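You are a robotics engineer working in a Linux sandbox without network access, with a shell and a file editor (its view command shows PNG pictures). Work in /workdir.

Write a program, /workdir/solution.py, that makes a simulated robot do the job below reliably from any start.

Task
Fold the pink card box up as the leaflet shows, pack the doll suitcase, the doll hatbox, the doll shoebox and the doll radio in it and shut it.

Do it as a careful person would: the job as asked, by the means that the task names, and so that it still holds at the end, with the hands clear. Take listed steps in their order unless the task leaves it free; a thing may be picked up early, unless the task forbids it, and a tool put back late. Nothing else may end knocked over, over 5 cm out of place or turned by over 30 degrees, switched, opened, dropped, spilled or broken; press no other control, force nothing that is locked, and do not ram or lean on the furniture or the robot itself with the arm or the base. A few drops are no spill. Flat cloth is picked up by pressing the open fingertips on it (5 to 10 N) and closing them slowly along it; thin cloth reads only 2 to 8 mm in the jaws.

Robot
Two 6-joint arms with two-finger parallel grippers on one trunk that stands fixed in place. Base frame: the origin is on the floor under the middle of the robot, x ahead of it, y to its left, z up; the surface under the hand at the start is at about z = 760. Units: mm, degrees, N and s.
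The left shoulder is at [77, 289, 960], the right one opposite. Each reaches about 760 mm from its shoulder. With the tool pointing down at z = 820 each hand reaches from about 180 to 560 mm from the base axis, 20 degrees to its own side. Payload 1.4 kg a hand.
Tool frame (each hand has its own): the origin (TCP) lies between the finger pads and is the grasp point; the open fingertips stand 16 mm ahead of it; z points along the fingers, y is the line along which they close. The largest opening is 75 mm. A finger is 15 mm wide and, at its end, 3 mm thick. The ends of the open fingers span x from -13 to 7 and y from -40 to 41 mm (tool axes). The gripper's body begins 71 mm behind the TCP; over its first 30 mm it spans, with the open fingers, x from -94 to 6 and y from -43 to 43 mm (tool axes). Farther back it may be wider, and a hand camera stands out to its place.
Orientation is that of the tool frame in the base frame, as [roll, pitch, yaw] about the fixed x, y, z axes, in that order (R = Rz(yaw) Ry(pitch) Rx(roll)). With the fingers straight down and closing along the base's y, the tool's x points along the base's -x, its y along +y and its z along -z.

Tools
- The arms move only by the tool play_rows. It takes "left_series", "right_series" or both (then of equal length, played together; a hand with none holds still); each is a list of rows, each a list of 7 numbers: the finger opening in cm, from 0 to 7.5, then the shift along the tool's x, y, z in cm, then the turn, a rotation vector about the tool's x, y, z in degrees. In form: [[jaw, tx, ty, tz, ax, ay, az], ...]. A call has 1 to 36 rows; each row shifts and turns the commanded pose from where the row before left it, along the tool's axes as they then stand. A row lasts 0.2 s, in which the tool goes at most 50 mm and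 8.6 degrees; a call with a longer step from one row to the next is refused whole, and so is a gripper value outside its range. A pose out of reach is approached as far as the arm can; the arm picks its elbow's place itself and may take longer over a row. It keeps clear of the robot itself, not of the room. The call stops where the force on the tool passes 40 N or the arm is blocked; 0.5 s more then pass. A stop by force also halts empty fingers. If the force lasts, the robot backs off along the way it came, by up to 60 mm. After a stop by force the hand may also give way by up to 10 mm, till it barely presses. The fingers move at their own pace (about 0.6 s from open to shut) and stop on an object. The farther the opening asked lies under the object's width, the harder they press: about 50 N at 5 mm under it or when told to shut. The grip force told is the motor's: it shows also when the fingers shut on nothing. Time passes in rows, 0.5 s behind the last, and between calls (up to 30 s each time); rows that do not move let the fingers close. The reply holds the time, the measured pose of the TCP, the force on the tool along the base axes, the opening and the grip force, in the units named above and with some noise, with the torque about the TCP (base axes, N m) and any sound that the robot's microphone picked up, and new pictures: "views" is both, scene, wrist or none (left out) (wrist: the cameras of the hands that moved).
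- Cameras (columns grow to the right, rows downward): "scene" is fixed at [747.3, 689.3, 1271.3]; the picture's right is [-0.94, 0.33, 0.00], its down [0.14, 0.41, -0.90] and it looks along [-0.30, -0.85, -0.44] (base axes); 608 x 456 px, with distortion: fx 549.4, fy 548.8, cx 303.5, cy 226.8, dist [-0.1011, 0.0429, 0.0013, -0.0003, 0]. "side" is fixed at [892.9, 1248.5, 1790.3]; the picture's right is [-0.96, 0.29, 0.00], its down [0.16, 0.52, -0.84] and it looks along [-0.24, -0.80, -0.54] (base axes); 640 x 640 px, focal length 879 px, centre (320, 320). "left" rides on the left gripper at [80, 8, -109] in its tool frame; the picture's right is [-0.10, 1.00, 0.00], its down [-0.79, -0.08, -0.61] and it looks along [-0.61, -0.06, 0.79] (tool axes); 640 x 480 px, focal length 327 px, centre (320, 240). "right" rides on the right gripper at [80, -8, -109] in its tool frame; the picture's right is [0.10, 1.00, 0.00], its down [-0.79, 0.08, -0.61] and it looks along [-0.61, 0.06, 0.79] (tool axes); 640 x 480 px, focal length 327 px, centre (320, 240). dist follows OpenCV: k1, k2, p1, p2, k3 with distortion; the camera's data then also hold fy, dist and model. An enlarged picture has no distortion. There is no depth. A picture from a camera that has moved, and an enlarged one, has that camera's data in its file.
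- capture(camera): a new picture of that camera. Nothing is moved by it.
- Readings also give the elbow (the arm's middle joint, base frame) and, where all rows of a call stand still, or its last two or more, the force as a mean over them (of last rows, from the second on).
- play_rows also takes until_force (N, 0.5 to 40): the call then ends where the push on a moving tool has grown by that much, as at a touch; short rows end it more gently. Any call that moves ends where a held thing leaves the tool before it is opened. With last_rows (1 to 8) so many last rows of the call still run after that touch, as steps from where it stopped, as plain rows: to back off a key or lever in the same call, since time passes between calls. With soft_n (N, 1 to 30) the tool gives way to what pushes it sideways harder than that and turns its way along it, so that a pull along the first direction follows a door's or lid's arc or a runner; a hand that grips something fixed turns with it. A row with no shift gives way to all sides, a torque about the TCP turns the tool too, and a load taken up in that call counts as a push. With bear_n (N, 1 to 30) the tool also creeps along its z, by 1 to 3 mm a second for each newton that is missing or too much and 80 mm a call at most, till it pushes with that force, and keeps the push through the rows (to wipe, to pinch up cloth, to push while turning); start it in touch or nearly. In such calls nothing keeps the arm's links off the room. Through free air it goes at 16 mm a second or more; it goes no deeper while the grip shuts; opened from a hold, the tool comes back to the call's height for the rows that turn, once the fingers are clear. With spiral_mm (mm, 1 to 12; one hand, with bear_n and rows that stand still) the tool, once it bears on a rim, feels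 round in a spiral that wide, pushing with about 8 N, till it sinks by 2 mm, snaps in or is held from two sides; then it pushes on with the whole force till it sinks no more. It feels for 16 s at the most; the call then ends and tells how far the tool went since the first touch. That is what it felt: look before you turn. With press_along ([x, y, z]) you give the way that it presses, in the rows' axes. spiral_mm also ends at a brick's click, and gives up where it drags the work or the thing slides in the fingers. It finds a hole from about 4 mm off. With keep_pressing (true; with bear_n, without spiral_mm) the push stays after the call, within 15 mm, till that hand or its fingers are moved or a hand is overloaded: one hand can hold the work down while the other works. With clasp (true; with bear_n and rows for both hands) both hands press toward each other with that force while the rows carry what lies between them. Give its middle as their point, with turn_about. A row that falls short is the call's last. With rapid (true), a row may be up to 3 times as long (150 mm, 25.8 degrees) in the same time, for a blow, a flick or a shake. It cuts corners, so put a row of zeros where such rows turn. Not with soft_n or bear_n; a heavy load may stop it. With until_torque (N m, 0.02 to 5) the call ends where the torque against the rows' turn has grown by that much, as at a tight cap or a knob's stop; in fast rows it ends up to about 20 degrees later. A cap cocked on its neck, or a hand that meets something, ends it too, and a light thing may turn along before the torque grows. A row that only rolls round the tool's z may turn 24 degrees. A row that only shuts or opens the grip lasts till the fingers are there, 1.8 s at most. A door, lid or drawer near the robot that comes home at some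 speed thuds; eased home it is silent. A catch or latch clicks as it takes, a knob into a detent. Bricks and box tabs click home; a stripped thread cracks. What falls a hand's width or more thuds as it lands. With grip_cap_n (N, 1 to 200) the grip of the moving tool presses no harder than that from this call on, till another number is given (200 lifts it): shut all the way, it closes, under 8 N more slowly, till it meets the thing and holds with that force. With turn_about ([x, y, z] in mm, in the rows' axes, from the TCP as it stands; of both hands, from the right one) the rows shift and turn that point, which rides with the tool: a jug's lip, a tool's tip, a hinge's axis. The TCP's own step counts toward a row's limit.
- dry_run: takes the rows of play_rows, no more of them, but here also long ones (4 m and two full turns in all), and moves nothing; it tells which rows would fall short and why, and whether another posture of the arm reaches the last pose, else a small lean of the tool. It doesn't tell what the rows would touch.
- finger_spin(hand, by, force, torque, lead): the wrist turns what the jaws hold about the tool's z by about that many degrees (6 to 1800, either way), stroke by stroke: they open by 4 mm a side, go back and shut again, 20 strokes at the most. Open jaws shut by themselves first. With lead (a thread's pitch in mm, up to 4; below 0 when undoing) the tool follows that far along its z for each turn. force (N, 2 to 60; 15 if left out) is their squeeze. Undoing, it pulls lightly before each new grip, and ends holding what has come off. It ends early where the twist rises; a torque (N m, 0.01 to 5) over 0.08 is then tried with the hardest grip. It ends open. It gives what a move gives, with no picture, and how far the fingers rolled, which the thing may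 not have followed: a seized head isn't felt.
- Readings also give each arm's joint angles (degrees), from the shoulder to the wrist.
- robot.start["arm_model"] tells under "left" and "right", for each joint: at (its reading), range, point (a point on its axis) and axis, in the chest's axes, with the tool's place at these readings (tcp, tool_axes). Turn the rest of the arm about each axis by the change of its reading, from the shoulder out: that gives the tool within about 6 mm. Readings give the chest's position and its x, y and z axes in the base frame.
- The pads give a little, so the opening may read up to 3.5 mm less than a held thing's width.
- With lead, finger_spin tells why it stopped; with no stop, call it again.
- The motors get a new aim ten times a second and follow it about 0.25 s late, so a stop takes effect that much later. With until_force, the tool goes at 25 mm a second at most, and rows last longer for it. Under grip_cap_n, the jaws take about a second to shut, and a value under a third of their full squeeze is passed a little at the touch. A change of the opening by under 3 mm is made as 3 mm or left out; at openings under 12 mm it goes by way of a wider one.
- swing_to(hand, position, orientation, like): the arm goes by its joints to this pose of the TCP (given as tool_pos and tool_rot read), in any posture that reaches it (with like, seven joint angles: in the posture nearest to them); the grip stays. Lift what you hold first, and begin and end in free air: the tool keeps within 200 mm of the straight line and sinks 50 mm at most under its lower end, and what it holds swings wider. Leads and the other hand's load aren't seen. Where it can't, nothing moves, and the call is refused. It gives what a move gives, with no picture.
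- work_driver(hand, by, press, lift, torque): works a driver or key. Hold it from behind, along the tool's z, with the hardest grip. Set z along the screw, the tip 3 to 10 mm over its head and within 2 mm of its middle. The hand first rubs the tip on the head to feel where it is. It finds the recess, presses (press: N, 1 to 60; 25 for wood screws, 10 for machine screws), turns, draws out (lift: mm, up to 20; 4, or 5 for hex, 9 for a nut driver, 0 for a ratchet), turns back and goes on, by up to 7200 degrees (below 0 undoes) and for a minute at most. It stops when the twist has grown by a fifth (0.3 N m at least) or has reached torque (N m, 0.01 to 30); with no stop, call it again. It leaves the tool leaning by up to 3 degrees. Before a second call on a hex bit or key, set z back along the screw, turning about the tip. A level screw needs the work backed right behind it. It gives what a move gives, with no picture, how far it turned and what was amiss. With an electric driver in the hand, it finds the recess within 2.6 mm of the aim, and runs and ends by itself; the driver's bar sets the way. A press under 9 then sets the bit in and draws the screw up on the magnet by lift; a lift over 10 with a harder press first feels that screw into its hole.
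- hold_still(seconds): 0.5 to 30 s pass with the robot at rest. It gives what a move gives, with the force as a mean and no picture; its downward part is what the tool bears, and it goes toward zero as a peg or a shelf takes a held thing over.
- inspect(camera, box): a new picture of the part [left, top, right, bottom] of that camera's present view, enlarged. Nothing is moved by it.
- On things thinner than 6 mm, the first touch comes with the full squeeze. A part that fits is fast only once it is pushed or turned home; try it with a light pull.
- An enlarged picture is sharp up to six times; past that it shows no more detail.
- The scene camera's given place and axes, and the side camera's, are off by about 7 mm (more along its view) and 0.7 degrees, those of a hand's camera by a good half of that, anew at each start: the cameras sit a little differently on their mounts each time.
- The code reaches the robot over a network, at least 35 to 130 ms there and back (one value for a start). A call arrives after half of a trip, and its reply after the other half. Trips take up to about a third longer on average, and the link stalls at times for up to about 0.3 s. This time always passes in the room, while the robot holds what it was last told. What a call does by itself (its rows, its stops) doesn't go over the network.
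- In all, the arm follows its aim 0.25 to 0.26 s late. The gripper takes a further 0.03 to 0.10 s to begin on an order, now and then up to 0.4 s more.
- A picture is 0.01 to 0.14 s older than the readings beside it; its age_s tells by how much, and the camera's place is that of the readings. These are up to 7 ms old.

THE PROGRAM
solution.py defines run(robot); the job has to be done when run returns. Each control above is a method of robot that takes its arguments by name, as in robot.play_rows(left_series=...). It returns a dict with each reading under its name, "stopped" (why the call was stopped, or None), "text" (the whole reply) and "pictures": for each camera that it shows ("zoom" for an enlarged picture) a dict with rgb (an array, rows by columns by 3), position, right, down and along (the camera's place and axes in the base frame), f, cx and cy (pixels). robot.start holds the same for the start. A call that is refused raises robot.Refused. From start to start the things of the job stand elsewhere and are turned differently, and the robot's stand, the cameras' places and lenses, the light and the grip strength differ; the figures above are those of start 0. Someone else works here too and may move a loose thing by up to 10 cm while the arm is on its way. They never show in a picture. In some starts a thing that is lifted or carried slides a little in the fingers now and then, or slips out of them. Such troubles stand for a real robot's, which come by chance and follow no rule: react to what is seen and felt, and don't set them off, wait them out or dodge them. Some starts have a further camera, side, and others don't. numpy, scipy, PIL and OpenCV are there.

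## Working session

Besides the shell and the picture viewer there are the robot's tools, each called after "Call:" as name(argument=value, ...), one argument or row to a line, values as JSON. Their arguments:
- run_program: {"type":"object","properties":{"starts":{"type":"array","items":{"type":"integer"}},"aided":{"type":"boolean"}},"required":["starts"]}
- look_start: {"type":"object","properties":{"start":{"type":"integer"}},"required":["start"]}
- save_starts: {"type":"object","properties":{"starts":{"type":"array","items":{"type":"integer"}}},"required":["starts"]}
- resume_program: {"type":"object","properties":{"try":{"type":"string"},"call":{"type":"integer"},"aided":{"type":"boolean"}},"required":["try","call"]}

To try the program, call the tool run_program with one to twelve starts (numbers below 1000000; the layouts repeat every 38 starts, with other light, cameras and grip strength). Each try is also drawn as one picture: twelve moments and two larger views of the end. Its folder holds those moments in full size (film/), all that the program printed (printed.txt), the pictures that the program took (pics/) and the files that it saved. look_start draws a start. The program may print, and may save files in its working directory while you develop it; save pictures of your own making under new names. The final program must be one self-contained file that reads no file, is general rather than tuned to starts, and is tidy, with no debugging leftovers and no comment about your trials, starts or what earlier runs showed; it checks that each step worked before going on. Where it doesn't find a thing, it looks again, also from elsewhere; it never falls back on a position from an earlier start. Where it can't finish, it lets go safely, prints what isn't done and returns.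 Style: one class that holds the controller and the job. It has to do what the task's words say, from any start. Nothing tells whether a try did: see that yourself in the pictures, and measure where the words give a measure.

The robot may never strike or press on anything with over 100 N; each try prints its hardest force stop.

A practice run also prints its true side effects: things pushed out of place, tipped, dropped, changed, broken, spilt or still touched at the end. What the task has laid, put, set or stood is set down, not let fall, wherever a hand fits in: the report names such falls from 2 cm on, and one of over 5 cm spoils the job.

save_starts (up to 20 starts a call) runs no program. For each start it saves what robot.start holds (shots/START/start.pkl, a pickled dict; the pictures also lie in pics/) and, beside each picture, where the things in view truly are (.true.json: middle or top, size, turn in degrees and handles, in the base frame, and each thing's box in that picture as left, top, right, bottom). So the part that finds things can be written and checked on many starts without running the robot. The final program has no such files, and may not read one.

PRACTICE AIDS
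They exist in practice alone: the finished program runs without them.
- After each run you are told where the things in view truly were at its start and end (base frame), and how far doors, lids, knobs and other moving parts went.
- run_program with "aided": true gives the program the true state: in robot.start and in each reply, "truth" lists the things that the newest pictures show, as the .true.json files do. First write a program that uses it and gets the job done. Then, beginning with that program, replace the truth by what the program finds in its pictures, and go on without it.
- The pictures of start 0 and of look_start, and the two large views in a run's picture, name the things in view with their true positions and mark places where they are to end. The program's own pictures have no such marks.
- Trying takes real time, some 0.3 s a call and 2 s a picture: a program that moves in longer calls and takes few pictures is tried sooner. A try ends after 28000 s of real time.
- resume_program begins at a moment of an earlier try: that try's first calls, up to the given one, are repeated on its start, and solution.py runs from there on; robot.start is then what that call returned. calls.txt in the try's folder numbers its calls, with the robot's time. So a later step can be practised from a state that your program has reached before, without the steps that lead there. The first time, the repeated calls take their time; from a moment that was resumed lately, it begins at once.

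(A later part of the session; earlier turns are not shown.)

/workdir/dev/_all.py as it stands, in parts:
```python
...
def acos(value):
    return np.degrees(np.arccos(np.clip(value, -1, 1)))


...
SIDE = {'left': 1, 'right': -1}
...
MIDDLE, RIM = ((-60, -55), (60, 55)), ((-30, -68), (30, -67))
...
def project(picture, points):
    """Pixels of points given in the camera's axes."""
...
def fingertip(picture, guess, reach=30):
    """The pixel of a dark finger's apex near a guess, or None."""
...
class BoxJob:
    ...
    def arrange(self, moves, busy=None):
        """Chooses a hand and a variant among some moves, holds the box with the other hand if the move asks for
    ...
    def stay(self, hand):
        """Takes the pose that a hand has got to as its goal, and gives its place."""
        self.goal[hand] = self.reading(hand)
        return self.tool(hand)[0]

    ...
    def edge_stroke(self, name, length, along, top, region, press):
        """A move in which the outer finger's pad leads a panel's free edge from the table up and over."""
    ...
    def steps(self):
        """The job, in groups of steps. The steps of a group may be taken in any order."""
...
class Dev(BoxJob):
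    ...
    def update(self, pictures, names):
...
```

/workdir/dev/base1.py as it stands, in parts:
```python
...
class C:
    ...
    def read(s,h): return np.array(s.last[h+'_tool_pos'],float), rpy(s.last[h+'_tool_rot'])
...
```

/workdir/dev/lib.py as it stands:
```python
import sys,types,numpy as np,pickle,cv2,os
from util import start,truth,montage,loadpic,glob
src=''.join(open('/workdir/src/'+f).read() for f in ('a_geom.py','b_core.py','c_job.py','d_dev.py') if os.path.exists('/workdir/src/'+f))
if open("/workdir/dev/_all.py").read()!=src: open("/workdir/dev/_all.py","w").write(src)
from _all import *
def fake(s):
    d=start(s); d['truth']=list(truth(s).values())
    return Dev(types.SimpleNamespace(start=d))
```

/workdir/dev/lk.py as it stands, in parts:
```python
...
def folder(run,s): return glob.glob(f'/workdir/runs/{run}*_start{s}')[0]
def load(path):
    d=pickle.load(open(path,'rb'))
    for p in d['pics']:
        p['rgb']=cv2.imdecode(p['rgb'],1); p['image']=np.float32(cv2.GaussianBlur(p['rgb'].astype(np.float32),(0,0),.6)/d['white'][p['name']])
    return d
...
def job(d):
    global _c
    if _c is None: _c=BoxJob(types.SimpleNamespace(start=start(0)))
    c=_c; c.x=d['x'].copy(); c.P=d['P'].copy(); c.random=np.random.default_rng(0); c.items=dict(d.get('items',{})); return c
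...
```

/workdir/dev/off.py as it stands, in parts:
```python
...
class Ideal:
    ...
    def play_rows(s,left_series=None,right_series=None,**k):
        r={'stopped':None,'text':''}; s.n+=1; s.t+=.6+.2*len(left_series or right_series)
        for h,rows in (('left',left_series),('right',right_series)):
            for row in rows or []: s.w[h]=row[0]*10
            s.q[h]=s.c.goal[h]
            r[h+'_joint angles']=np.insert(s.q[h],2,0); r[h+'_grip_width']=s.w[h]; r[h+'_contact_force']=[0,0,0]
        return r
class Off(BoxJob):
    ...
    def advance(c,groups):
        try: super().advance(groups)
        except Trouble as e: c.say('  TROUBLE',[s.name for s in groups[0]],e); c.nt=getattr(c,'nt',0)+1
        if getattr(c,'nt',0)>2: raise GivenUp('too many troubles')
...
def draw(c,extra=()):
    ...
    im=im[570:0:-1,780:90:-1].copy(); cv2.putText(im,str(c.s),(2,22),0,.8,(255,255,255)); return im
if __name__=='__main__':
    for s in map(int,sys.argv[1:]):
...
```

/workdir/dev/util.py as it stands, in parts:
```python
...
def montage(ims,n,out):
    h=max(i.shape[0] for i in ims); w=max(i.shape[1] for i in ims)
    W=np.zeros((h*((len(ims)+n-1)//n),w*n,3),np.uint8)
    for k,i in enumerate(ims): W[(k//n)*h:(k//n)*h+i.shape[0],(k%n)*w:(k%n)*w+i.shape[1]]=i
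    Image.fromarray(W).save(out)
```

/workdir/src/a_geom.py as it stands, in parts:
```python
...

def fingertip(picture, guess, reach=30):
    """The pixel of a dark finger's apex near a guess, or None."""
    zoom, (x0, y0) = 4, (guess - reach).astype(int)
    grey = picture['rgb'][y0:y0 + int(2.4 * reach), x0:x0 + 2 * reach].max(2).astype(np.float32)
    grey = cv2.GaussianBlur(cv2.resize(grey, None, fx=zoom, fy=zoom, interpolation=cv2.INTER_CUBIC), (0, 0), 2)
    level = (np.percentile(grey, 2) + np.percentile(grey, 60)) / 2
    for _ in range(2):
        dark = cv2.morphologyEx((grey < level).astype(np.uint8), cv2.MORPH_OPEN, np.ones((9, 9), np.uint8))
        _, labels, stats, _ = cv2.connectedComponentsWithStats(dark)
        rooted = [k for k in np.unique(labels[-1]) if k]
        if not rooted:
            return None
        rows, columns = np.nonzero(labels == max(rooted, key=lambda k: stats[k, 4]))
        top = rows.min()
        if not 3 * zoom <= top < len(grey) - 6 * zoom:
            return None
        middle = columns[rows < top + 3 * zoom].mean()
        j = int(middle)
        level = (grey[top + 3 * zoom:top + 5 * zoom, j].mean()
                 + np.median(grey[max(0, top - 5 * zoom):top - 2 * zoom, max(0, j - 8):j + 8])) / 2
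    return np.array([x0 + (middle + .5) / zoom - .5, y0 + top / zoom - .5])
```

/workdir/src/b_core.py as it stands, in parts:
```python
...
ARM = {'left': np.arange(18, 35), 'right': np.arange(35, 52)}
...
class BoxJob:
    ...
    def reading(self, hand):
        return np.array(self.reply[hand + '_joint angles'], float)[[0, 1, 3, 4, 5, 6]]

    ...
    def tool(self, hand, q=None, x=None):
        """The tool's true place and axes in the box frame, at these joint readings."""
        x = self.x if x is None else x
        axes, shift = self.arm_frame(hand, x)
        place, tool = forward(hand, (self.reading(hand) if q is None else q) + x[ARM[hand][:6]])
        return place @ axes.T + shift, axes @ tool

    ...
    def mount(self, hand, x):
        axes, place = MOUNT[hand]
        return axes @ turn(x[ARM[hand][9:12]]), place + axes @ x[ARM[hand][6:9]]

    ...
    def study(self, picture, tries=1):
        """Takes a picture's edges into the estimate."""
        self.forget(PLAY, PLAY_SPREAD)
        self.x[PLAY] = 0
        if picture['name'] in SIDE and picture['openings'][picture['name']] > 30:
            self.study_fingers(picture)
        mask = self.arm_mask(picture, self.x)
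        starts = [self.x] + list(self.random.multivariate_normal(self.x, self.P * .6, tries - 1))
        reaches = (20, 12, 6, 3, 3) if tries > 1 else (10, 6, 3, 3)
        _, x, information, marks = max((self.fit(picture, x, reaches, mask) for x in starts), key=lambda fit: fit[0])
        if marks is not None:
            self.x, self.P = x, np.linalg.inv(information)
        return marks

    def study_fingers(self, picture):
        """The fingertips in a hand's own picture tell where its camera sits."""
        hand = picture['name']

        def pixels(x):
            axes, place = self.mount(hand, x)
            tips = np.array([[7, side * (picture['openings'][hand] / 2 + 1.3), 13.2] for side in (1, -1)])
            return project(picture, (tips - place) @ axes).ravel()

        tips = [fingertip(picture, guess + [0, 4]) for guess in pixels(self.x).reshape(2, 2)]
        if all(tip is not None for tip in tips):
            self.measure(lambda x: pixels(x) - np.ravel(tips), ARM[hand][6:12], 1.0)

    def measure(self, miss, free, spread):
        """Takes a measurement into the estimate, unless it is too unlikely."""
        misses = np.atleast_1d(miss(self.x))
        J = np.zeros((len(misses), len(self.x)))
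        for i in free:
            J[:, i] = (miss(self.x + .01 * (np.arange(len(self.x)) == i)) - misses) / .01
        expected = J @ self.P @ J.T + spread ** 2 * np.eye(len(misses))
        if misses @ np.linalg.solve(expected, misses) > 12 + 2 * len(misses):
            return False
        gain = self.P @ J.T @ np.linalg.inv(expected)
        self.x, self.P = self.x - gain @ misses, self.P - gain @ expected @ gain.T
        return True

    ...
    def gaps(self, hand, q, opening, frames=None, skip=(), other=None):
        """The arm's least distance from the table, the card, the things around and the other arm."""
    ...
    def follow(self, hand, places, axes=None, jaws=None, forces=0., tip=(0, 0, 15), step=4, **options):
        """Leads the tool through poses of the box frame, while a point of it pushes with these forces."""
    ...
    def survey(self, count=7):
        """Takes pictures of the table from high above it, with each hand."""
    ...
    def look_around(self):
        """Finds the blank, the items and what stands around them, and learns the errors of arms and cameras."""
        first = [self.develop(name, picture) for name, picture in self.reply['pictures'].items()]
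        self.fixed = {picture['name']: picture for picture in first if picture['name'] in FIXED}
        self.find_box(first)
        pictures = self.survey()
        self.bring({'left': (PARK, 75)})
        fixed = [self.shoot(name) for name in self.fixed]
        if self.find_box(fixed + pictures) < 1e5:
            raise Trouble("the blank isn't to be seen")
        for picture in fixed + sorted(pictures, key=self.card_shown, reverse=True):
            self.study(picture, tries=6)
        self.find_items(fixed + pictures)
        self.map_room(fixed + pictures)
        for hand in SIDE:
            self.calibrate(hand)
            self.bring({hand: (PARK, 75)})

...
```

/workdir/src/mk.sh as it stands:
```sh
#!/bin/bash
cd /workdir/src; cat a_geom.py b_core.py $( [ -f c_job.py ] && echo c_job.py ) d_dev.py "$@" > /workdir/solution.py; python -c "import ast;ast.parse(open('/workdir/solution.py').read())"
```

View /workdir/m1.png

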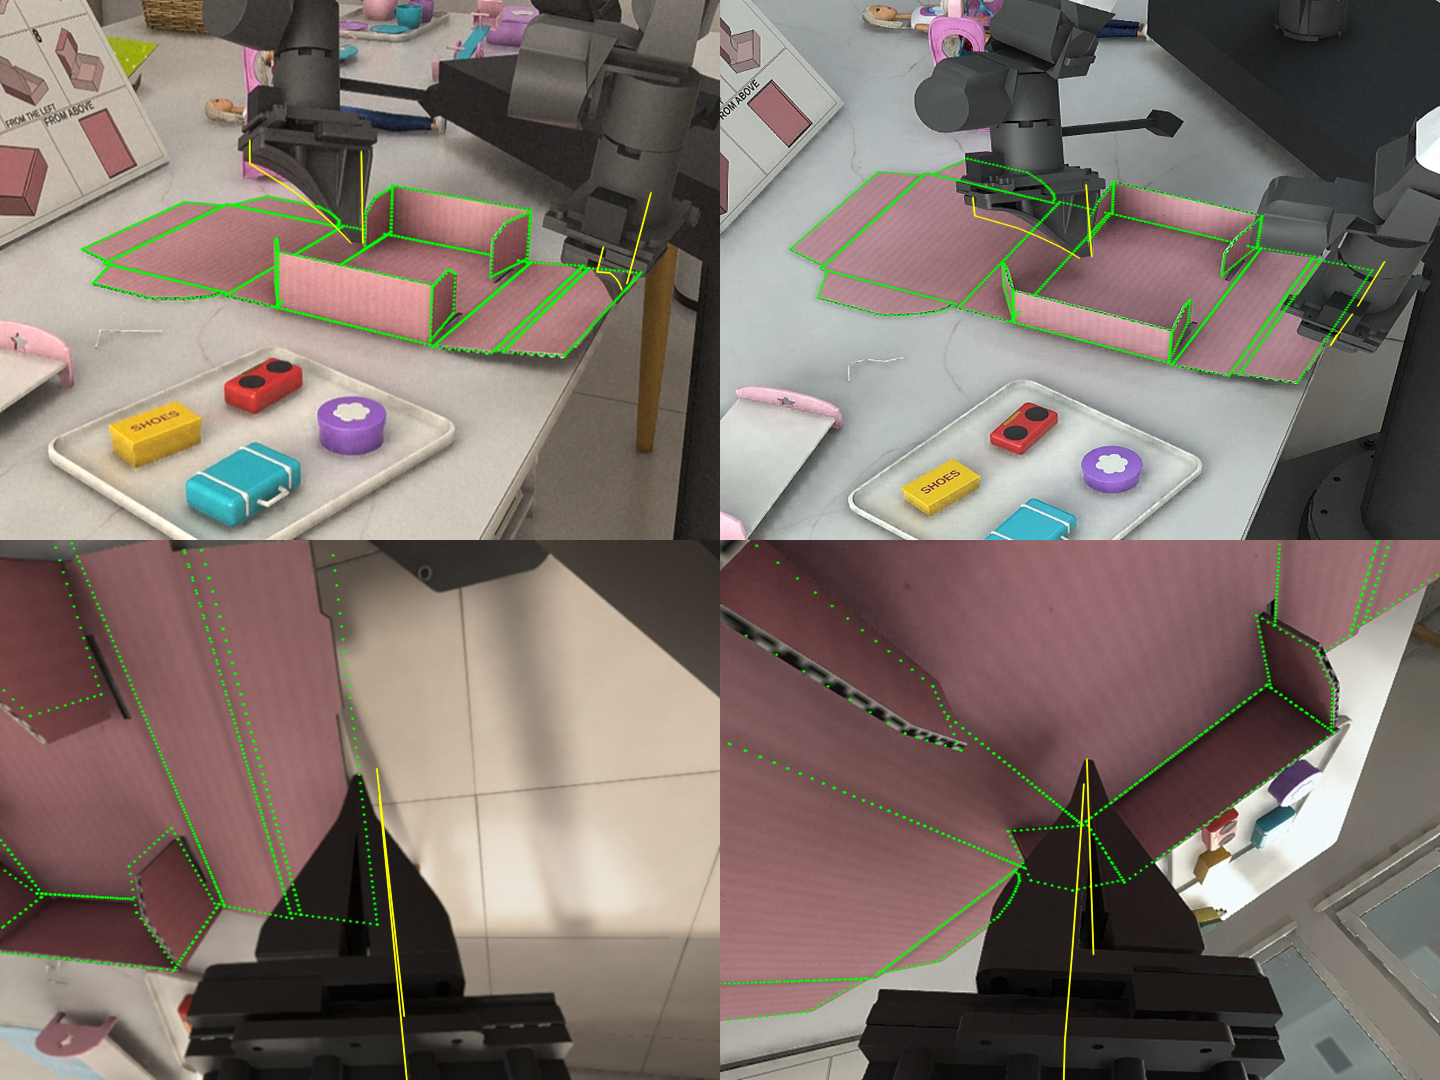

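```bash
cd /workdir/dev; ls ../runs/060_start34/pics | head -30 | tr '\n' ' '; cat > t62.py <<'EOF'
from lk import *
ims=[]
for s in (34,25,33,9,0,3):
    f=folder('060',s); d=load(sorted(glob.glob(f+'/look*.pkl'))[-1]); c=job(d)
    for h in SIDE:
        fs=sorted(glob.glob(f+f'/pics/*_{h}.png'))[:8]; rg=[cv2.imread(x)[...,::-1] for x in fs]
        p=[q for q in d['pics'] if q['name']==h][0]
        def pixels(x):
            axes,place=c.mount(h,x); tips=np.array([[7,side*(75/2+1.3),13.2] for side in (1,-1)]); return project(p,(tips-place)@axes)
        g=pixels(0*c.x)
        mx=np.sort(rg,0)[-2]
        T=[fingertip(dict(rgb=mx),k+[0,4]) for k in g]
        each=np.array([[ (lambda t:t if t is not None else [np.nan]*2)(fingertip(dict(rgb=r),k+[0,4])) for k in g] for r in rg]).reshape(-1,4)
        print(s,h,'max-nominal',[None if t is None else (t-k).round(1) for t,k in zip(T,g)],'est-max',[None if t is None else (e-t).round(1) for t,e in zip(T,pixels(c.x))],'nan',np.isnan(each).sum(0)[::2],'ptp',(np.nanmax(each,0)-np.nanmin(each,0)).round(),c.x[ARM[h]][6:12])
        ims.append(mx[160:300,160:480])
montage(ims,4,'/workdir/m1.png')
EOF
python t62.py
```

```text
000_left.json 000_left.png 000_right.json 000_right.png 000_scene.json 000_scene.png 000_side.json 000_side.png 007_right.json 007_right.png 010_right.json 010_right.png 013_right.json 013_right.png 017_right.json 017_right.png 019_right.json 019_right.png 022_right.json 022_right.png 025_right.json 025_right.png 029_left.json 029_left.png 031_left.json 031_left.png 034_left.json 034_left.png 038_left.json 038_left.png 34 left max-nominal [array([-3.3,  7.2]), array([1.2, 6.6])] est-max [array([32.1, -7.4]), array([ 0.2, -1.1])] nan [0 1] ptp [31.  9.  2.  1.] [-7.8 -2.3 18.9  0.5  0.8  1. ]
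34 right max-nominal [array([ 8. , -5.9]), array([ 3.2, -6.1])] est-max [array([ 0.1, -0.3]), array([0.6, 0.9])] nan [1 0] ptp [19.  8.  4.  6.] [-2.2  0.7  3.3 -0.5 -0.2  0.4]
25 left max-nominal [array([-3.4, -2.3]), array([ 8.7, -2.7])] est-max [array([ 0.1, -0.1]), array([0. , 0.4])] nan [0 0] ptp [3. 4. 3. 7.] [ -0.4   1.9 -10.4  -0.2  -0.4   0.3]
25 right max-nominal [array([-3.8, 10.8]), array([-0.2, 11.9])] est-max [array([-0.3,  0.1]), array([0.4, 0. ])] nan [0 0] ptp [25.  6.  1.  1.] [ 1.7 -4.6 -3.6  0.  -0.3  0.1]
33 left max-nominal [array([ 7.6, -0.6]), array([10.7,  1.1])] est-max [array([ 0.1, -0. ]), array([-0.6, -0.3])] nan [0 2] ptp [ 3.  5. 41. 13.] [-4.3 -0.9 -2.2 -0.4  0.1  0.5]
33 right max-nominal [array([  4.3, -12.2]), array([  3.9, -11.6])] est-max [array([-0. ,  0.4]), array([0.3, 0.2])] nan [1 0] ptp [4. 3. 3. 4.] [-1.8  4.9  0.2 -0.  -0.1  0.3]
9 left max-nominal [array([-7.2, -7.1]), array([ 4.8, -7.4])] est-max [array([0. , 0.1]), array([-0.5,  0.3])] nan [1 1] ptp [26. 19. 31. 44.] [ 0.5  3.6 -9.9 -0.3 -0.   0.2]
9 right max-nominal [array([ 2.7, -1.9]), array([ 2.6, -2.6])] est-max [array([0.4, 0.2]), array([-0. ,  0.3])] nan [0 0] ptp [ 4.  4.  7. 42.] [-1.1 -1.1  0.3 -0.8 -0.  -0.2]
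0 left max-nominal [array([ 1.5, -6.1]), array([-0.8, -5.7])] est-max [array([-0.,  0.]), array([-1.1, -0.3])] nan [2 2] ptp [ 3.  5.  5. 16.] [-0.9  1.2  2.5 -0.4  0.4 -0.1]
0 right max-nominal [array([ 1.8, -8.7]), array([-2.4, -8.6])] est-max [array([-0. ,  0.2]), array([-0.2, -0. ])] nan [0 1] ptp [27. 16. 14.  0.] [ 0.3  2.3  3.2 -0.4 -0.1  0.1]
3 left max-nominal [array([-4. ,  4.9]), array([-7.4,  4.6])] est-max [array([-0.2, -0.1]), array([-0.2,  0.2])] nan [0 1] ptp [ 0.  1. 16. 21.] [ 2.1 -3.2  2.7 -0.4  0.2 -0. ]
3 right max-nominal [array([-7.9,  2.3]), array([-11.8,   1.4])] est-max [array([0.1, 0. ]), array([-0., -0.])] nan [0 0] ptp [0. 0. 0. 0.] [ 2.9 -1.3  2.8 -0.1  0.5 -0.2]
```

```bash
cd /workdir/src; python - <<'EOF'
s=open('b_core.py').read()
s=s.replace("""        if picture['name'] in SIDE and picture['openings'][picture['name']] > 30:
            self.study_fingers(picture)
""","")
a=s.index("    def study_fingers("); b=s.index("    def measure(")
s=s[:a]+'''    def study_fingers(self, hand, pictures):
        """The open fingertips, which stay dark in all of a hand's own pictures, tell where its camera sits."""
        pictures = [picture for picture in pictures if picture['name'] == hand]
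        bright = np.sort([picture['rgb'].max(2) for picture in pictures], 0)[-2]
        for side in (1, -1):
            def pixel(x):
                axes, place = self.mount(hand, x)
                return project(pictures[0], ([7, side * (pictures[0]['openings'][hand] / 2 + 1.3), 13.2] - place) @ axes)

            tip = fingertip(bright, pixel(0 * self.x) + [0, 4])
            if tip is not None:
                self.measure(lambda x: pixel(x) - tip, ARM[hand][6:12], .5)

'''+s[b:]
s=s.replace("""        pictures = self.survey()
""","""        pictures = self.survey()
        for hand in SIDE:
            self.study_fingers(hand, pictures)
""")
open('b_core.py','w').write(s)
s=open('a_geom.py').read()
s=s.replace("def fingertip(picture, guess, reach=30):","def fingertip(grey, guess, reach=30):")
s=s.replace("grey = picture['rgb'][y0:y0 + int(2.4 * reach), x0:x0 + 2 * reach].max(2).astype(np.float32)","grey = grey[y0:y0 + int(2.4 * reach), x0:x0 + 2 * reach].astype(np.float32)")
open('a_geom.py','w').write(s)
EOF
cd ../dev; cat >> off.py <<'EOF'
EOF
python - <<'EOF'
s=open('/workdir/dev/off.py').read()
s=s.replace("if __name__=='__main__':","""def real(run,s,call):
    '''an ideal robot in the state that a real run had'''
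    f=glob.glob(f'/workdir/runs/{run}*_start{s}')[0]; c=Off(s%38)
    c.__dict__.update(pickle.load(open(f'{f}/at{call:03d}.pkl','rb'))); c.__dict__.update(pickle.load(open(f'{f}/room.pkl','rb'))); c.field=np.float32(c.field)
    c.h=(c.field==0).sum(2)*5.; c.h[:40]=0; c.robot.q=dict(c.goal); c.robot.w=dict(c.jaw); c.look_around=lambda:None
    c.reply=c.robot.play_rows(left_series=[[c.jaw['left']/10,0,0,0,0,0,0]]); return c
def whyway(c):
    def bring(ends,margin=10):
        try: return BoxJob.bring(c,ends,margin)
        except Trouble:
            for h,(q,j) in ends.items():
                for tag,qq,jj in (('start',c.reading(h),c.jaw[h]),('end',q,j)):
                    g=c.gaps(h,qq,max(j,c.jaw[h])); print('   way',h,tag,qq.round(),{k:round(float(v)) for k,v in g.items() if v<15})
            raise
    c.bring=bring
if __name__=='__main__':""")
open('/workdir/dev/off.py','w').write(s)
EOF
cat > t63.py <<'EOF'
from off import *
ims=[]
for s,call in ((0,41),(3,40),(9,41),(25,40),(33,39),(34,40)):
    c=real('060',s,call); whyway(c); ims.append(cv2.resize(draw(c),None,fx=.7,fy=.7,interpolation=cv2.INTER_AREA))
    if s in (0,3): c.advance(c.steps())
montage(ims,3,'/workdir/m1.png')
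EOF
python t63.py; python lg.py 060 0 0 45
```

```text
   way left start [-10. -22.  92.  75.  90.   0.] {'room': 1}
   way left end [41. 63. 48. 35. 79. -2.] {}
   way right start [-10. -22.  92.  75.  90.   0.] {}
   way right end [  5.  27. 112.  40.  93.  50.] {}
  TROUBLE ['sideL', 'sideR'] the arms find no free way
   way left start [-10. -22.  92.  75.  90.   0.] {'room': -52}
   way left end [ 44.  51.  75.  21. 105.  38.] {}
   way right start [-10. -22.  92.  75.  90.   0.] {}
   way right end [ 4. 54. 65. 55. 86.  4.] {}
  TROUBLE ['sideL', 'sideR'] the arms find no free way
 STEP sideL
 chose left q [40 64 51 39 79 -3] lean 25 at [-122 -34 21] hold (([59, 48 , 19]), 4) 1s
TROUBLE the arms find no free way
 look 1 box off [0 0 0] rearL=2 box [411 -192 -137]
 STEP sideL
 chose left q [42 67 48 34 83 -3] lean 29 at [-121 -8 19] hold (([35, -2, 19]), 22) 1s
TROUBLE the arms find no free way
 look 2 box off [0 0 0]
```

View /workdir/m1.png

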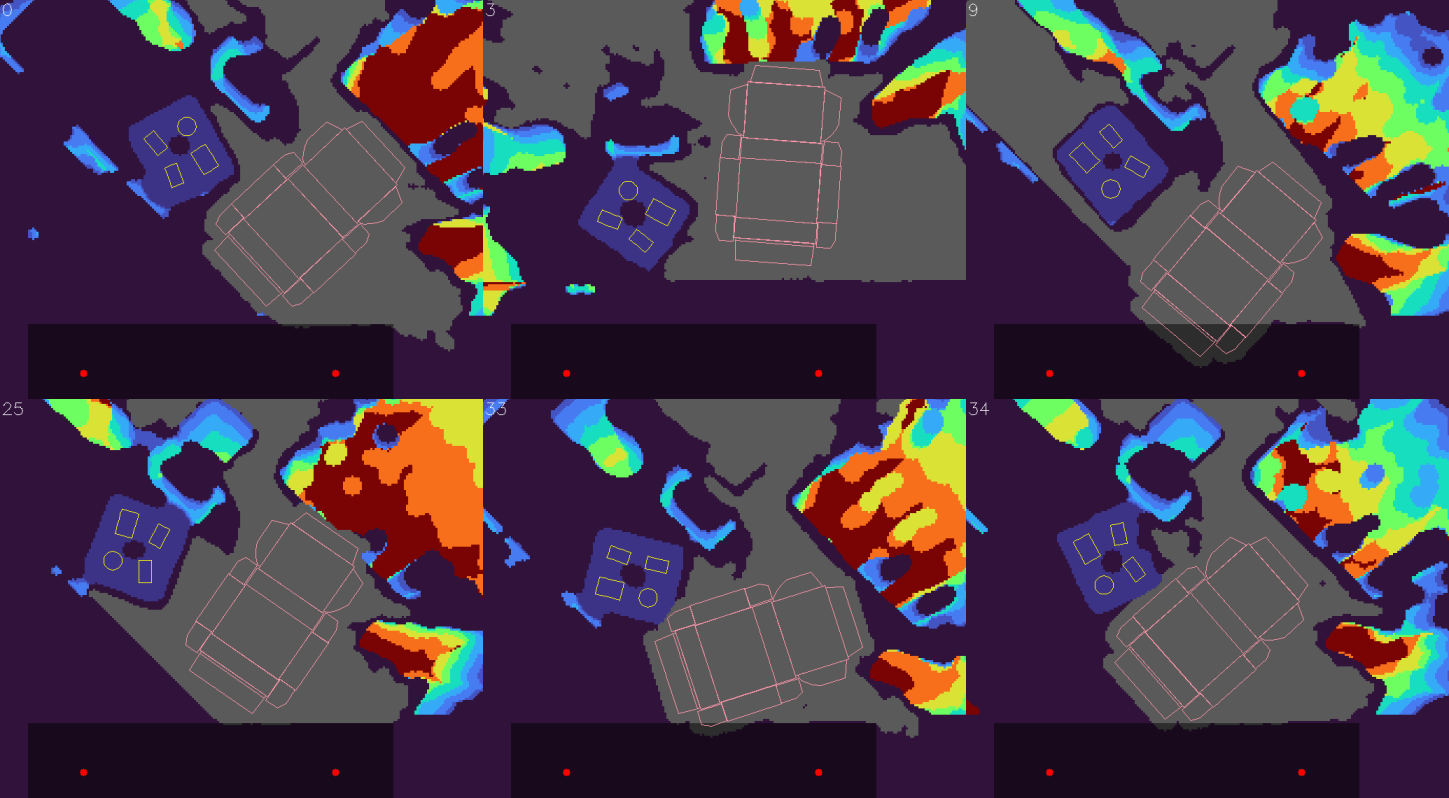

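```bash
cd /workdir/dev; python lg.py 060 9 81 140 | cut -c1-140; grep -h "break_crease" ../runs/060_start{25,33,34}/log.txt | awk 'NR%4==2||NR%4==3' | cut -c1-150 | sed 's/  */ /g; s/t=.*//'
```

```text
 STEP sideR
 STEP sideR
 STEP sideR
 82 r unpin tip [39 8 36] err [-2 -5 0] F [1 0 -2] w 0
 slide from [292 -99 230] to [381 -180 410] in 18
 chose right q [50 43 90 53 90 -93] lean 5 at [-99 -1 33] hold None 0s
 look 5 box off [1 0 0]
 90 r take tip [-96 -7 14] err [2 -6 -4] F [0 1 1] w 36
 93 r slide tip [104 116 15] err [1 -5 -3] F [-1 1 -1] w 2 back=-1 box [361 -176 51]
 95 r let_go tip [-101 4 61] err [1 5 -2] F [0 1 -1] w 36
 look 6 box off [0 0 0]
 STEP sideR
 chose left q [42 64 53 46 84 6] lean 21 at [122 1 20] hold (([-47, -45, 19]), 12) 1s
 look 7 box off [0 0 0]
107 r pin tip [-50 -40 1] err [-2 5 -1] F [-5 1 28] w 0 back=-0
108 l break_crease tip [149 3 0] err [-1 1 2] F [0 2 4] w 60
109 l break_crease tip [137 4 2] err [-12 2 2] F [10 1 4] w 61
110 l break_crease tip [76 10 34] err [-44 6 -4] F [0 0 0] w 60
111 l break_crease tip [153 7 32] err [0 6 -8] F [0 3 -1] w 60
 look 8 box off [0 0 1]
 STEP sideR
 chose left q [42 60 60 42 84 6] lean 21 at [122 9 20] hold (([-47, -45, 19]), 12) 1s
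 look 9 box off [0 0 0]
121 l break_crease tip [149 12 1] err [-1 2 3] F [0 0 3] w 60
122 l break_crease tip [136 14 2] err [-12 2 1] F [11 -2 2] w 61
123 l break_crease tip [69 26 28] err [-50 12 -11] F [1 3 0] w 60 box [355 -177 54]
124 l break_crease tip [153 12 40] err [-1 2 0] F [0 5 0] w 60
 look 10 box off [0 0 0]
 STEP sideR
 chose left q [44 62 57 44 87 9] lean 20 at [121 -1 20] hold (([-47, -45, 19]), 12) 1s
 look 11 box off [0 -1 0]
134 l break_crease tip [150 1 1] err [0 1 2] F [0 1 5] w 60
135 l break_crease tip [135 4 2] err [-15 2 1] F [12 -2 5] w 61
136 l break_crease tip [61 18 23] err [-57 14 -16] F [1 0 0] w 60 box [350 -179 57]
137 l break_crease tip [153 2 36] err [-1 2 -4] F [0 4 0] w 60
 look 12 box off [0 0 0]
 49 l break_crease tip [-139. -10.4 0.6] err [11.1 -0.5 0.5] F [-9.6 -4.3 2.7] w 60.8 
 50 l break_crease tip [-81. -14.7 32.5] err [40.8 -4.3 -4.9] F [ 0.1 -1.5 -0.8] w 59.9 
 65 r break_crease tip [138.8 0.3 1.8] err [-12.9 0.8 0.4] F [10.7 -1. 2.9] w 60.7 
 66 r break_crease tip [84.8 11.8 46. ] err [-36.8 11.6 7.4] F [ 0.7 0.5 -0.1] w 59.8 sideR=7 
 95 l break_crease tip [-136.7 -10.1 0.8] err [12.1 -0.3 1.1] F [-11.7 -2.8 0.9] w 60.8 
 96 l break_crease tip [-128.4 -10.2 32.2] err [-8.8 -0.2 -5.4] F [-7. -2.4 0.4] w 60.3 sideL=41 
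 48 r break_crease tip [-138. -2. 0.6] err [10. -1.4 -0.7] F [-8.5 -0.1 1.8] w 61.2 
 49 r break_crease tip [-70. 1.3 25.4] err [ 50.8 3.2 -12. ] F [ 1.2 0.4 -0.9] w 60.0 sideL=13 
 78 r break_crease tip [139.8 37.7 2.3] err [-13.4 2.3 0.5] F [10. 2.2 3. ] w 60.8 
 79 r break_crease tip [78.6 44. 47.4] err [-44. 6.3 8.2] F [ 0.4 -0. -0.6] w 60.0 sideR=6 box [ 344. -101. -160.] 
 50 l break_crease tip [-141.1 -26.9 16.1] err [ 9.7 -0.4 0.9] F [-8.1 -5. 1.6] w 61.0 
 51 l break_crease tip [-89.7 -26.4 47. ] err [34.2 0.5 -5.9] F [1.1 3.2 0. ] w 60.0 sideL=8 
 81 r break_crease tip [139. -5.5 1.4] err [-10.9 0.3 0.8] F [11.6 -0.7 1.3] w 61.0 
 82 r break_crease tip [70.8 3.3 52.1] err [-51.1 8.9 13.9] F [ 1.6 -0.4 -0.2] w 60.0 sideR=8 
```

```bash
cd /workdir/dev; python lk.py 060 9 9 t
```

```text
['arrange', 'fold_flat'] [] true [  0.   1.   0.   0.   0.   0.   0.   0.   1.   0.   0.  85. -42. -42.   0.] sd [2.1 2.1 0.1]
left [-0.3  0.5 -0.4 -3.1  0.3 -0.3  0.6  3.6 -9.8 -0.3 -0.   0.2 -7.1  3.6  1.   0.2 -0.3]
right [-0.3  0.5  0.3 -1.3 -0.3  2.8 -1.2 -1.1  0.1 -0.8  0.  -0.2  3.8  3.   0.5 -0.2 -0.8]
```

View /workdir/m1.png

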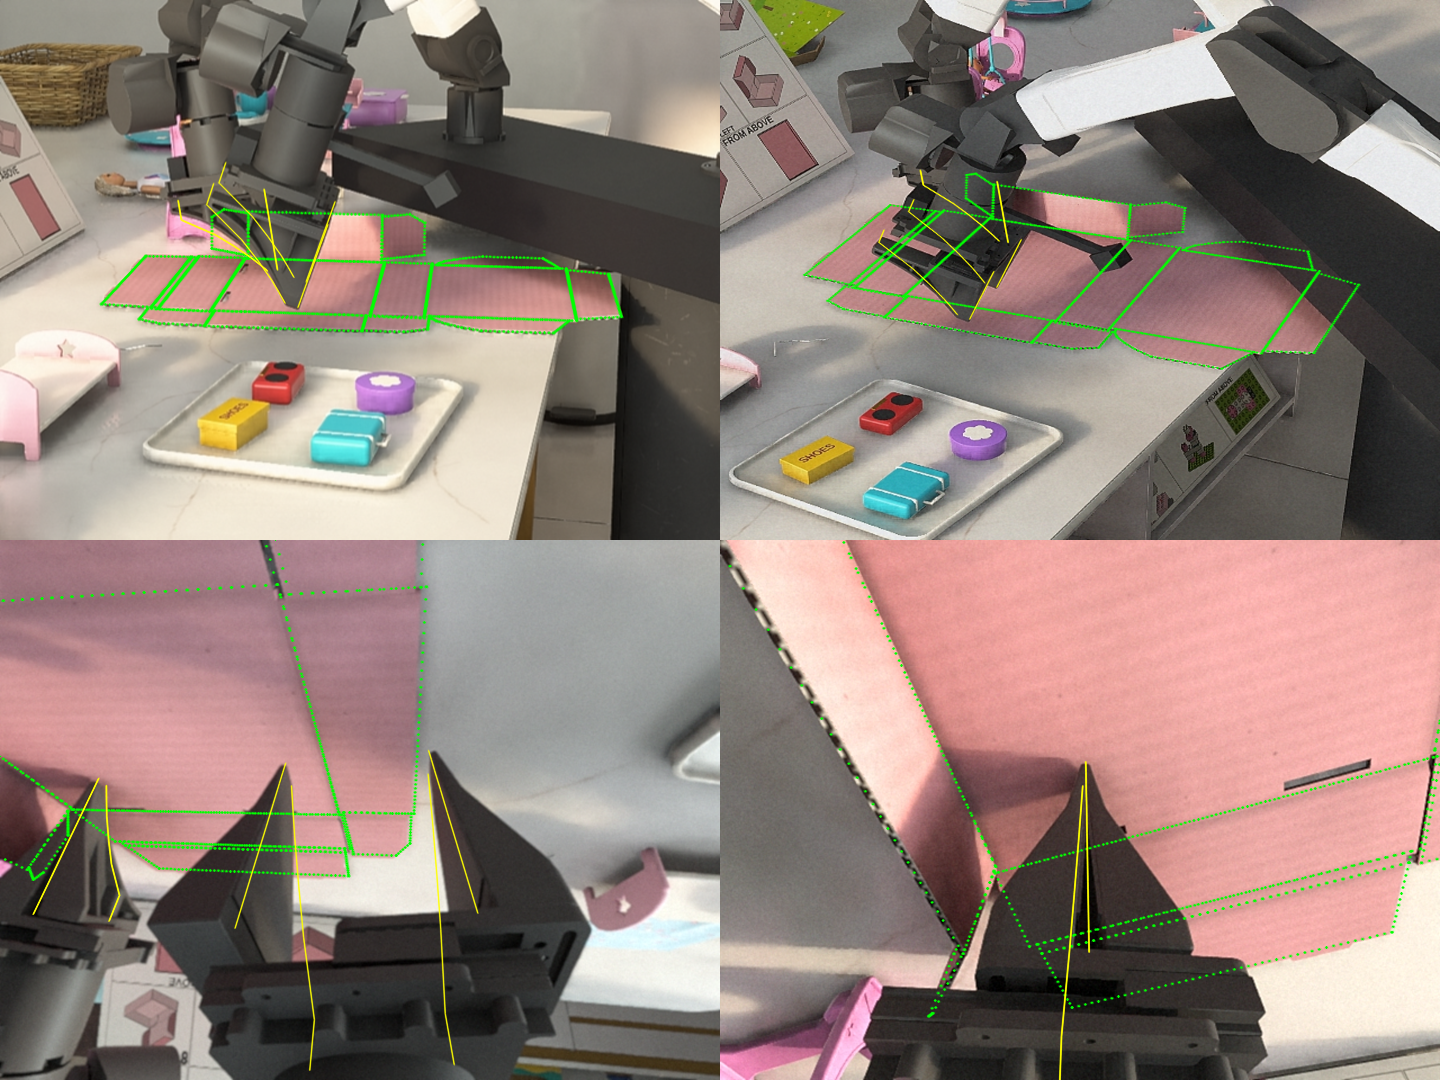

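```bash
cd /workdir/src; cat > e20.py <<'EOF'


def run(robot):
    c = Dev(robot); c.load('/workdir/runs/060_start9', 99)
    first = True
    for lean, press, pitch in ((6, 2, 25), (6, 6, 25), (11, 2, 25), (11, 6, 25), (16, 6, 25), (2, 6, 25), (6, 2, 35), (11, 6, 35), (6, 2, 14), (11, 6, 14)):
        def upright(across, _, p=35, count=3000):
            axes, side, merit = BoxJob.upright(c, across, (lean - .5, lean + .5), p, count)
            return axes, side, -.5 * abs(-10 * merit - pitch)
        c.upright = upright
        move = c.edge_stroke('sideR', 48.1, (-30, 10), 176, MIDDLE, 32); move.hands = ['left']
        try: hand, move = c.arrange([move])
        except Trouble as e: print(lean, press, pitch, e); continue
        tip, out = move.tips[0], move.out
        c.follow(hand, move.places[1] - 1.5 * Z, move.axes[1], tip=tip)
        base = c.stay(hand)
        c.follow(hand, base, forces=-12 * out - press * Z, tip=tip)
        at = c.stay(hand); p, R = c.tool(hand); res = []
        for z, up in ((0, 0), (3, .3), (6, .6), (9, 1)):
            c.follow(hand, at + z * Z, forces=up * Z - 12 * out, tip=tip, step=1.6)
            q, Q = c.tool(hand); res.append(f"{(q + Q @ tip)[[0, 2]]} {c.tr['right side']['now']:.0f}")
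        print(lean, press, 'tilt', round(acos(-move.axes[1][2, 2])), 'x_z', round(move.axes[1][2, 0], 2), (p + R @ tip)[[0, 2]], ' | '.join(res))
        c.follow(hand, [c.stay(hand) + 3 * Z, move.places[0] + 4 * out], move.axes[1], tip=tip, step=8)
EOF
./mk.sh e20.py
```

```text
(no output)
```

Call:
resume_program(
  try="060_start9",
  call=99,
  aided=true,
)

```text
start 9: the program ran to its end; ended at 345 s after 126 calls; force stops 0; side effects: gift is still touched; picture: runs/061_start9/film.png
truly, at the start (base frame, mm): pink card box middle [283.0, -105.0, 761.0], turned -130.0 degrees; doll suitcase middle [558.0, 211.0, 773.0], turned -136.0 degrees; pink card box inside top [284.0, -106.0, 763.0], turned -130.0 degrees; doll hatbox middle [491.0, 149.0, 773.0], turned -140.0 degrees; doll shoebox middle [614.0, 145.0, 773.0], turned -147.0 degrees; doll radio middle [543.0, 86.0, 772.0], turned -134.0 degrees; pink card box back wall middle [356.0, -166.0, 761.0], turned to -0.0 degrees (shut 90.0, open 0.0); pink card box left side middle [361.0, -12.0, 761.0], turned to 0.0 degrees (shut 90.0, open 0.0); pink card box left back ear middle [433.0, -73.0, 761.0], turned to 0.0 degrees (shut 90.0, open 0.0); pink card box front wall middle [210.0, -43.0, 761.0], turned to -0.0 degrees (shut 90.0, open 0.0); pink card box wall top middle [189.0, -25.0, 761.0], turned to -0.0 degrees (shut 90.0, open 0.0); pink card box right side middle [205.0, -197.0, 761.0], turned to 0.0 degrees (shut 90.0, open 0.0); pink card box left front ear middle [286.0, 50.0, 761.0], turned to -0.0 degrees (shut 90.0, open 0.0); pink card box right back ear middle [278.0, -258.0, 761.0], turned to 0.0 degrees (shut 90.0, open 0.0); pink card box lid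 middle [426.0, -224.0, 761.0], turned to -0.0 degrees (shut 90.0, open 0.0); pink card box inner wall middle [168.0, -8.0, 761.0], turned to -0.0 degrees (shut 90.0, open 0.0)
truly, at the end (base frame, mm): pink card box middle [360.0, -176.0, 761.0], turned 52.0 degrees; doll suitcase middle [558.0, 211.0, 773.0], turned -136.0 degrees; pink card box inside top [358.0, -175.0, 763.0], turned 52.0 degrees; doll hatbox middle [491.0, 149.0, 773.0], turned -140.0 degrees; doll shoebox middle [614.0, 145.0, 773.0], turned -147.0 degrees; doll radio middle [543.0, 86.0, 772.0], turned -134.0 degrees; pink card box right side middle [434.0, -81.0, 762.0], turned to 1.3 degrees (shut 90.0, open 0.0); pink card box left side middle [298.0, -253.0, 786.0], turned to 84.8 degrees (shut 90.0, open 0.0); pink card box right back ear middle [360.0, -22.0, 762.0], turned to 0.1 degrees (shut 90.0, open 0.0); pink card box front wall middle [435.0, -235.0, 762.0], turned to 0.6 degrees (shut 90.0, open 0.0); pink card box left front ear middle [357.0, -324.0, 784.0], turned to -41.8 degrees (shut 90.0, open 0.0); pink card box right front ear middle [511.0, -142.0, 762.0], turned to 0.7 degrees (shut 90.0, open 0.0); pink card box left back ear middle [218.0, -213.0, 784.0], turned to -41.9 degrees (shut 90.0, open 0.0); pink card box wall top middle [456.0, -252.0, 762.0], turned to 0.0 degrees (shut 90.0, open 0.0); pink card box back wall middle [284.0, -116.0, 761.0], turned to 0.0 degrees (shut 90.0, open 0.0); pink card box inner wall middle [477.0, -269.0, 762.0], turned to -0.0 degrees (shut 90.0, open 0.0)
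truly, parts that move: pink card box back wall turns from 90 (shut) to 0 (open) degrees: -0 at the start, -1 to -0 on the way, 0 at the end; pink card box left side turns from 90 (shut) to 0 (open) degrees: 0 at the start, 0 to 161.7 on the way, 84.8 at the end; pink card box left back ear turns from 90 (shut) to 0 (open) degrees: 0 at the start, -78.9 to 0 on the way, -41.9 at the end; pink card box front wall turns from 90 (shut) to 0 (open) degrees: -0 at the start, -0 to 0.7 on the way, 0.6 at the end; pink card box wall top turns from 90 (shut) to 0 (open) degrees: -0 at the start, -0 to -0 on the way, 0 at the end; pink card box right side turns from 90 (shut) to 0 (open) degrees: 0 at the start, 0 to 7.2 on the way, 1.3 at the end; pink card box left front ear turns from 90 (shut) to 0 (open) degrees: -0 at the start, -78.9 to -0 on the way, -41.8 at the end; pink card box right back ear turns from 90 (shut) to 0 (open) degrees: 0 at the start, 0 to 0.1 on the way, 0.1 at the end
6 2 tilt 26 x_z -0.42 [136.8   1.5] [135.1   2. ] 0 | [135.1   3.9] 2 | [135.1   5.8] 4 | [135.1   7. ] 6
6 6 tilt 26 x_z -0.42 [136.1   0.6] [135.6   1.7] 1 | [135.5   4.1] 3 | [135.6   4.2] 4 | [135.6   5.5] 5
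11 2 tilt 27 x_z -0.41 [135.7   1.5] [135.3   2.6] 1 | [135.3   4.6] 3 | [135.3   4.5] 3 | [135.2   6.6] 5
11 6 tilt 27 x_z -0.42 [137.3   0.9] [136.2   2.1] 1 | [136.4   3.1] 2 | [136.2   3.7] 2 | [136.1   6.9] 7
16 6 tilt 29 x_z -0.4 [137.1   1.6] [136.1   2.3] 1 | [136.    4.4] 2 | [136.1   3.8] 2 | [136.    6.3] 5
2 6 tilt 25 x_z -0.43 [136.6   0.2] [136.1   1.7] 1 | [136.1   2.7] 3 | [136.    5.1] 6 | [135.6   6.2] 7
6 2 tilt 35 x_z -0.56 [136.5   0.3] [135.7   1.4] 1 | [135.7   2.3] 2 | [134.8   3.1] 3 | [135.7   4.1] 4
11 6 tilt 36 x_z -0.56 [137.2  -0.5] [135.4   1.7] 1 | [135.4   2.5] 1 | [135.4   3.7] 3 | [135.3   5.6] 5
6 2 tilt 20 x_z -0.32 [136.6   0.8] [135.8   1.7] 1 | [136.1   4.2] 3 | [135.9   4.2] 4 | [135.8   7.6] 7
11 6 tilt 20 x_z -0.29 [136.9   1. ] [136.3   1.9] 2 | [136.1   4.9] 4 | [136.2   5.7] 5 | [136.2   6.1] 6
```

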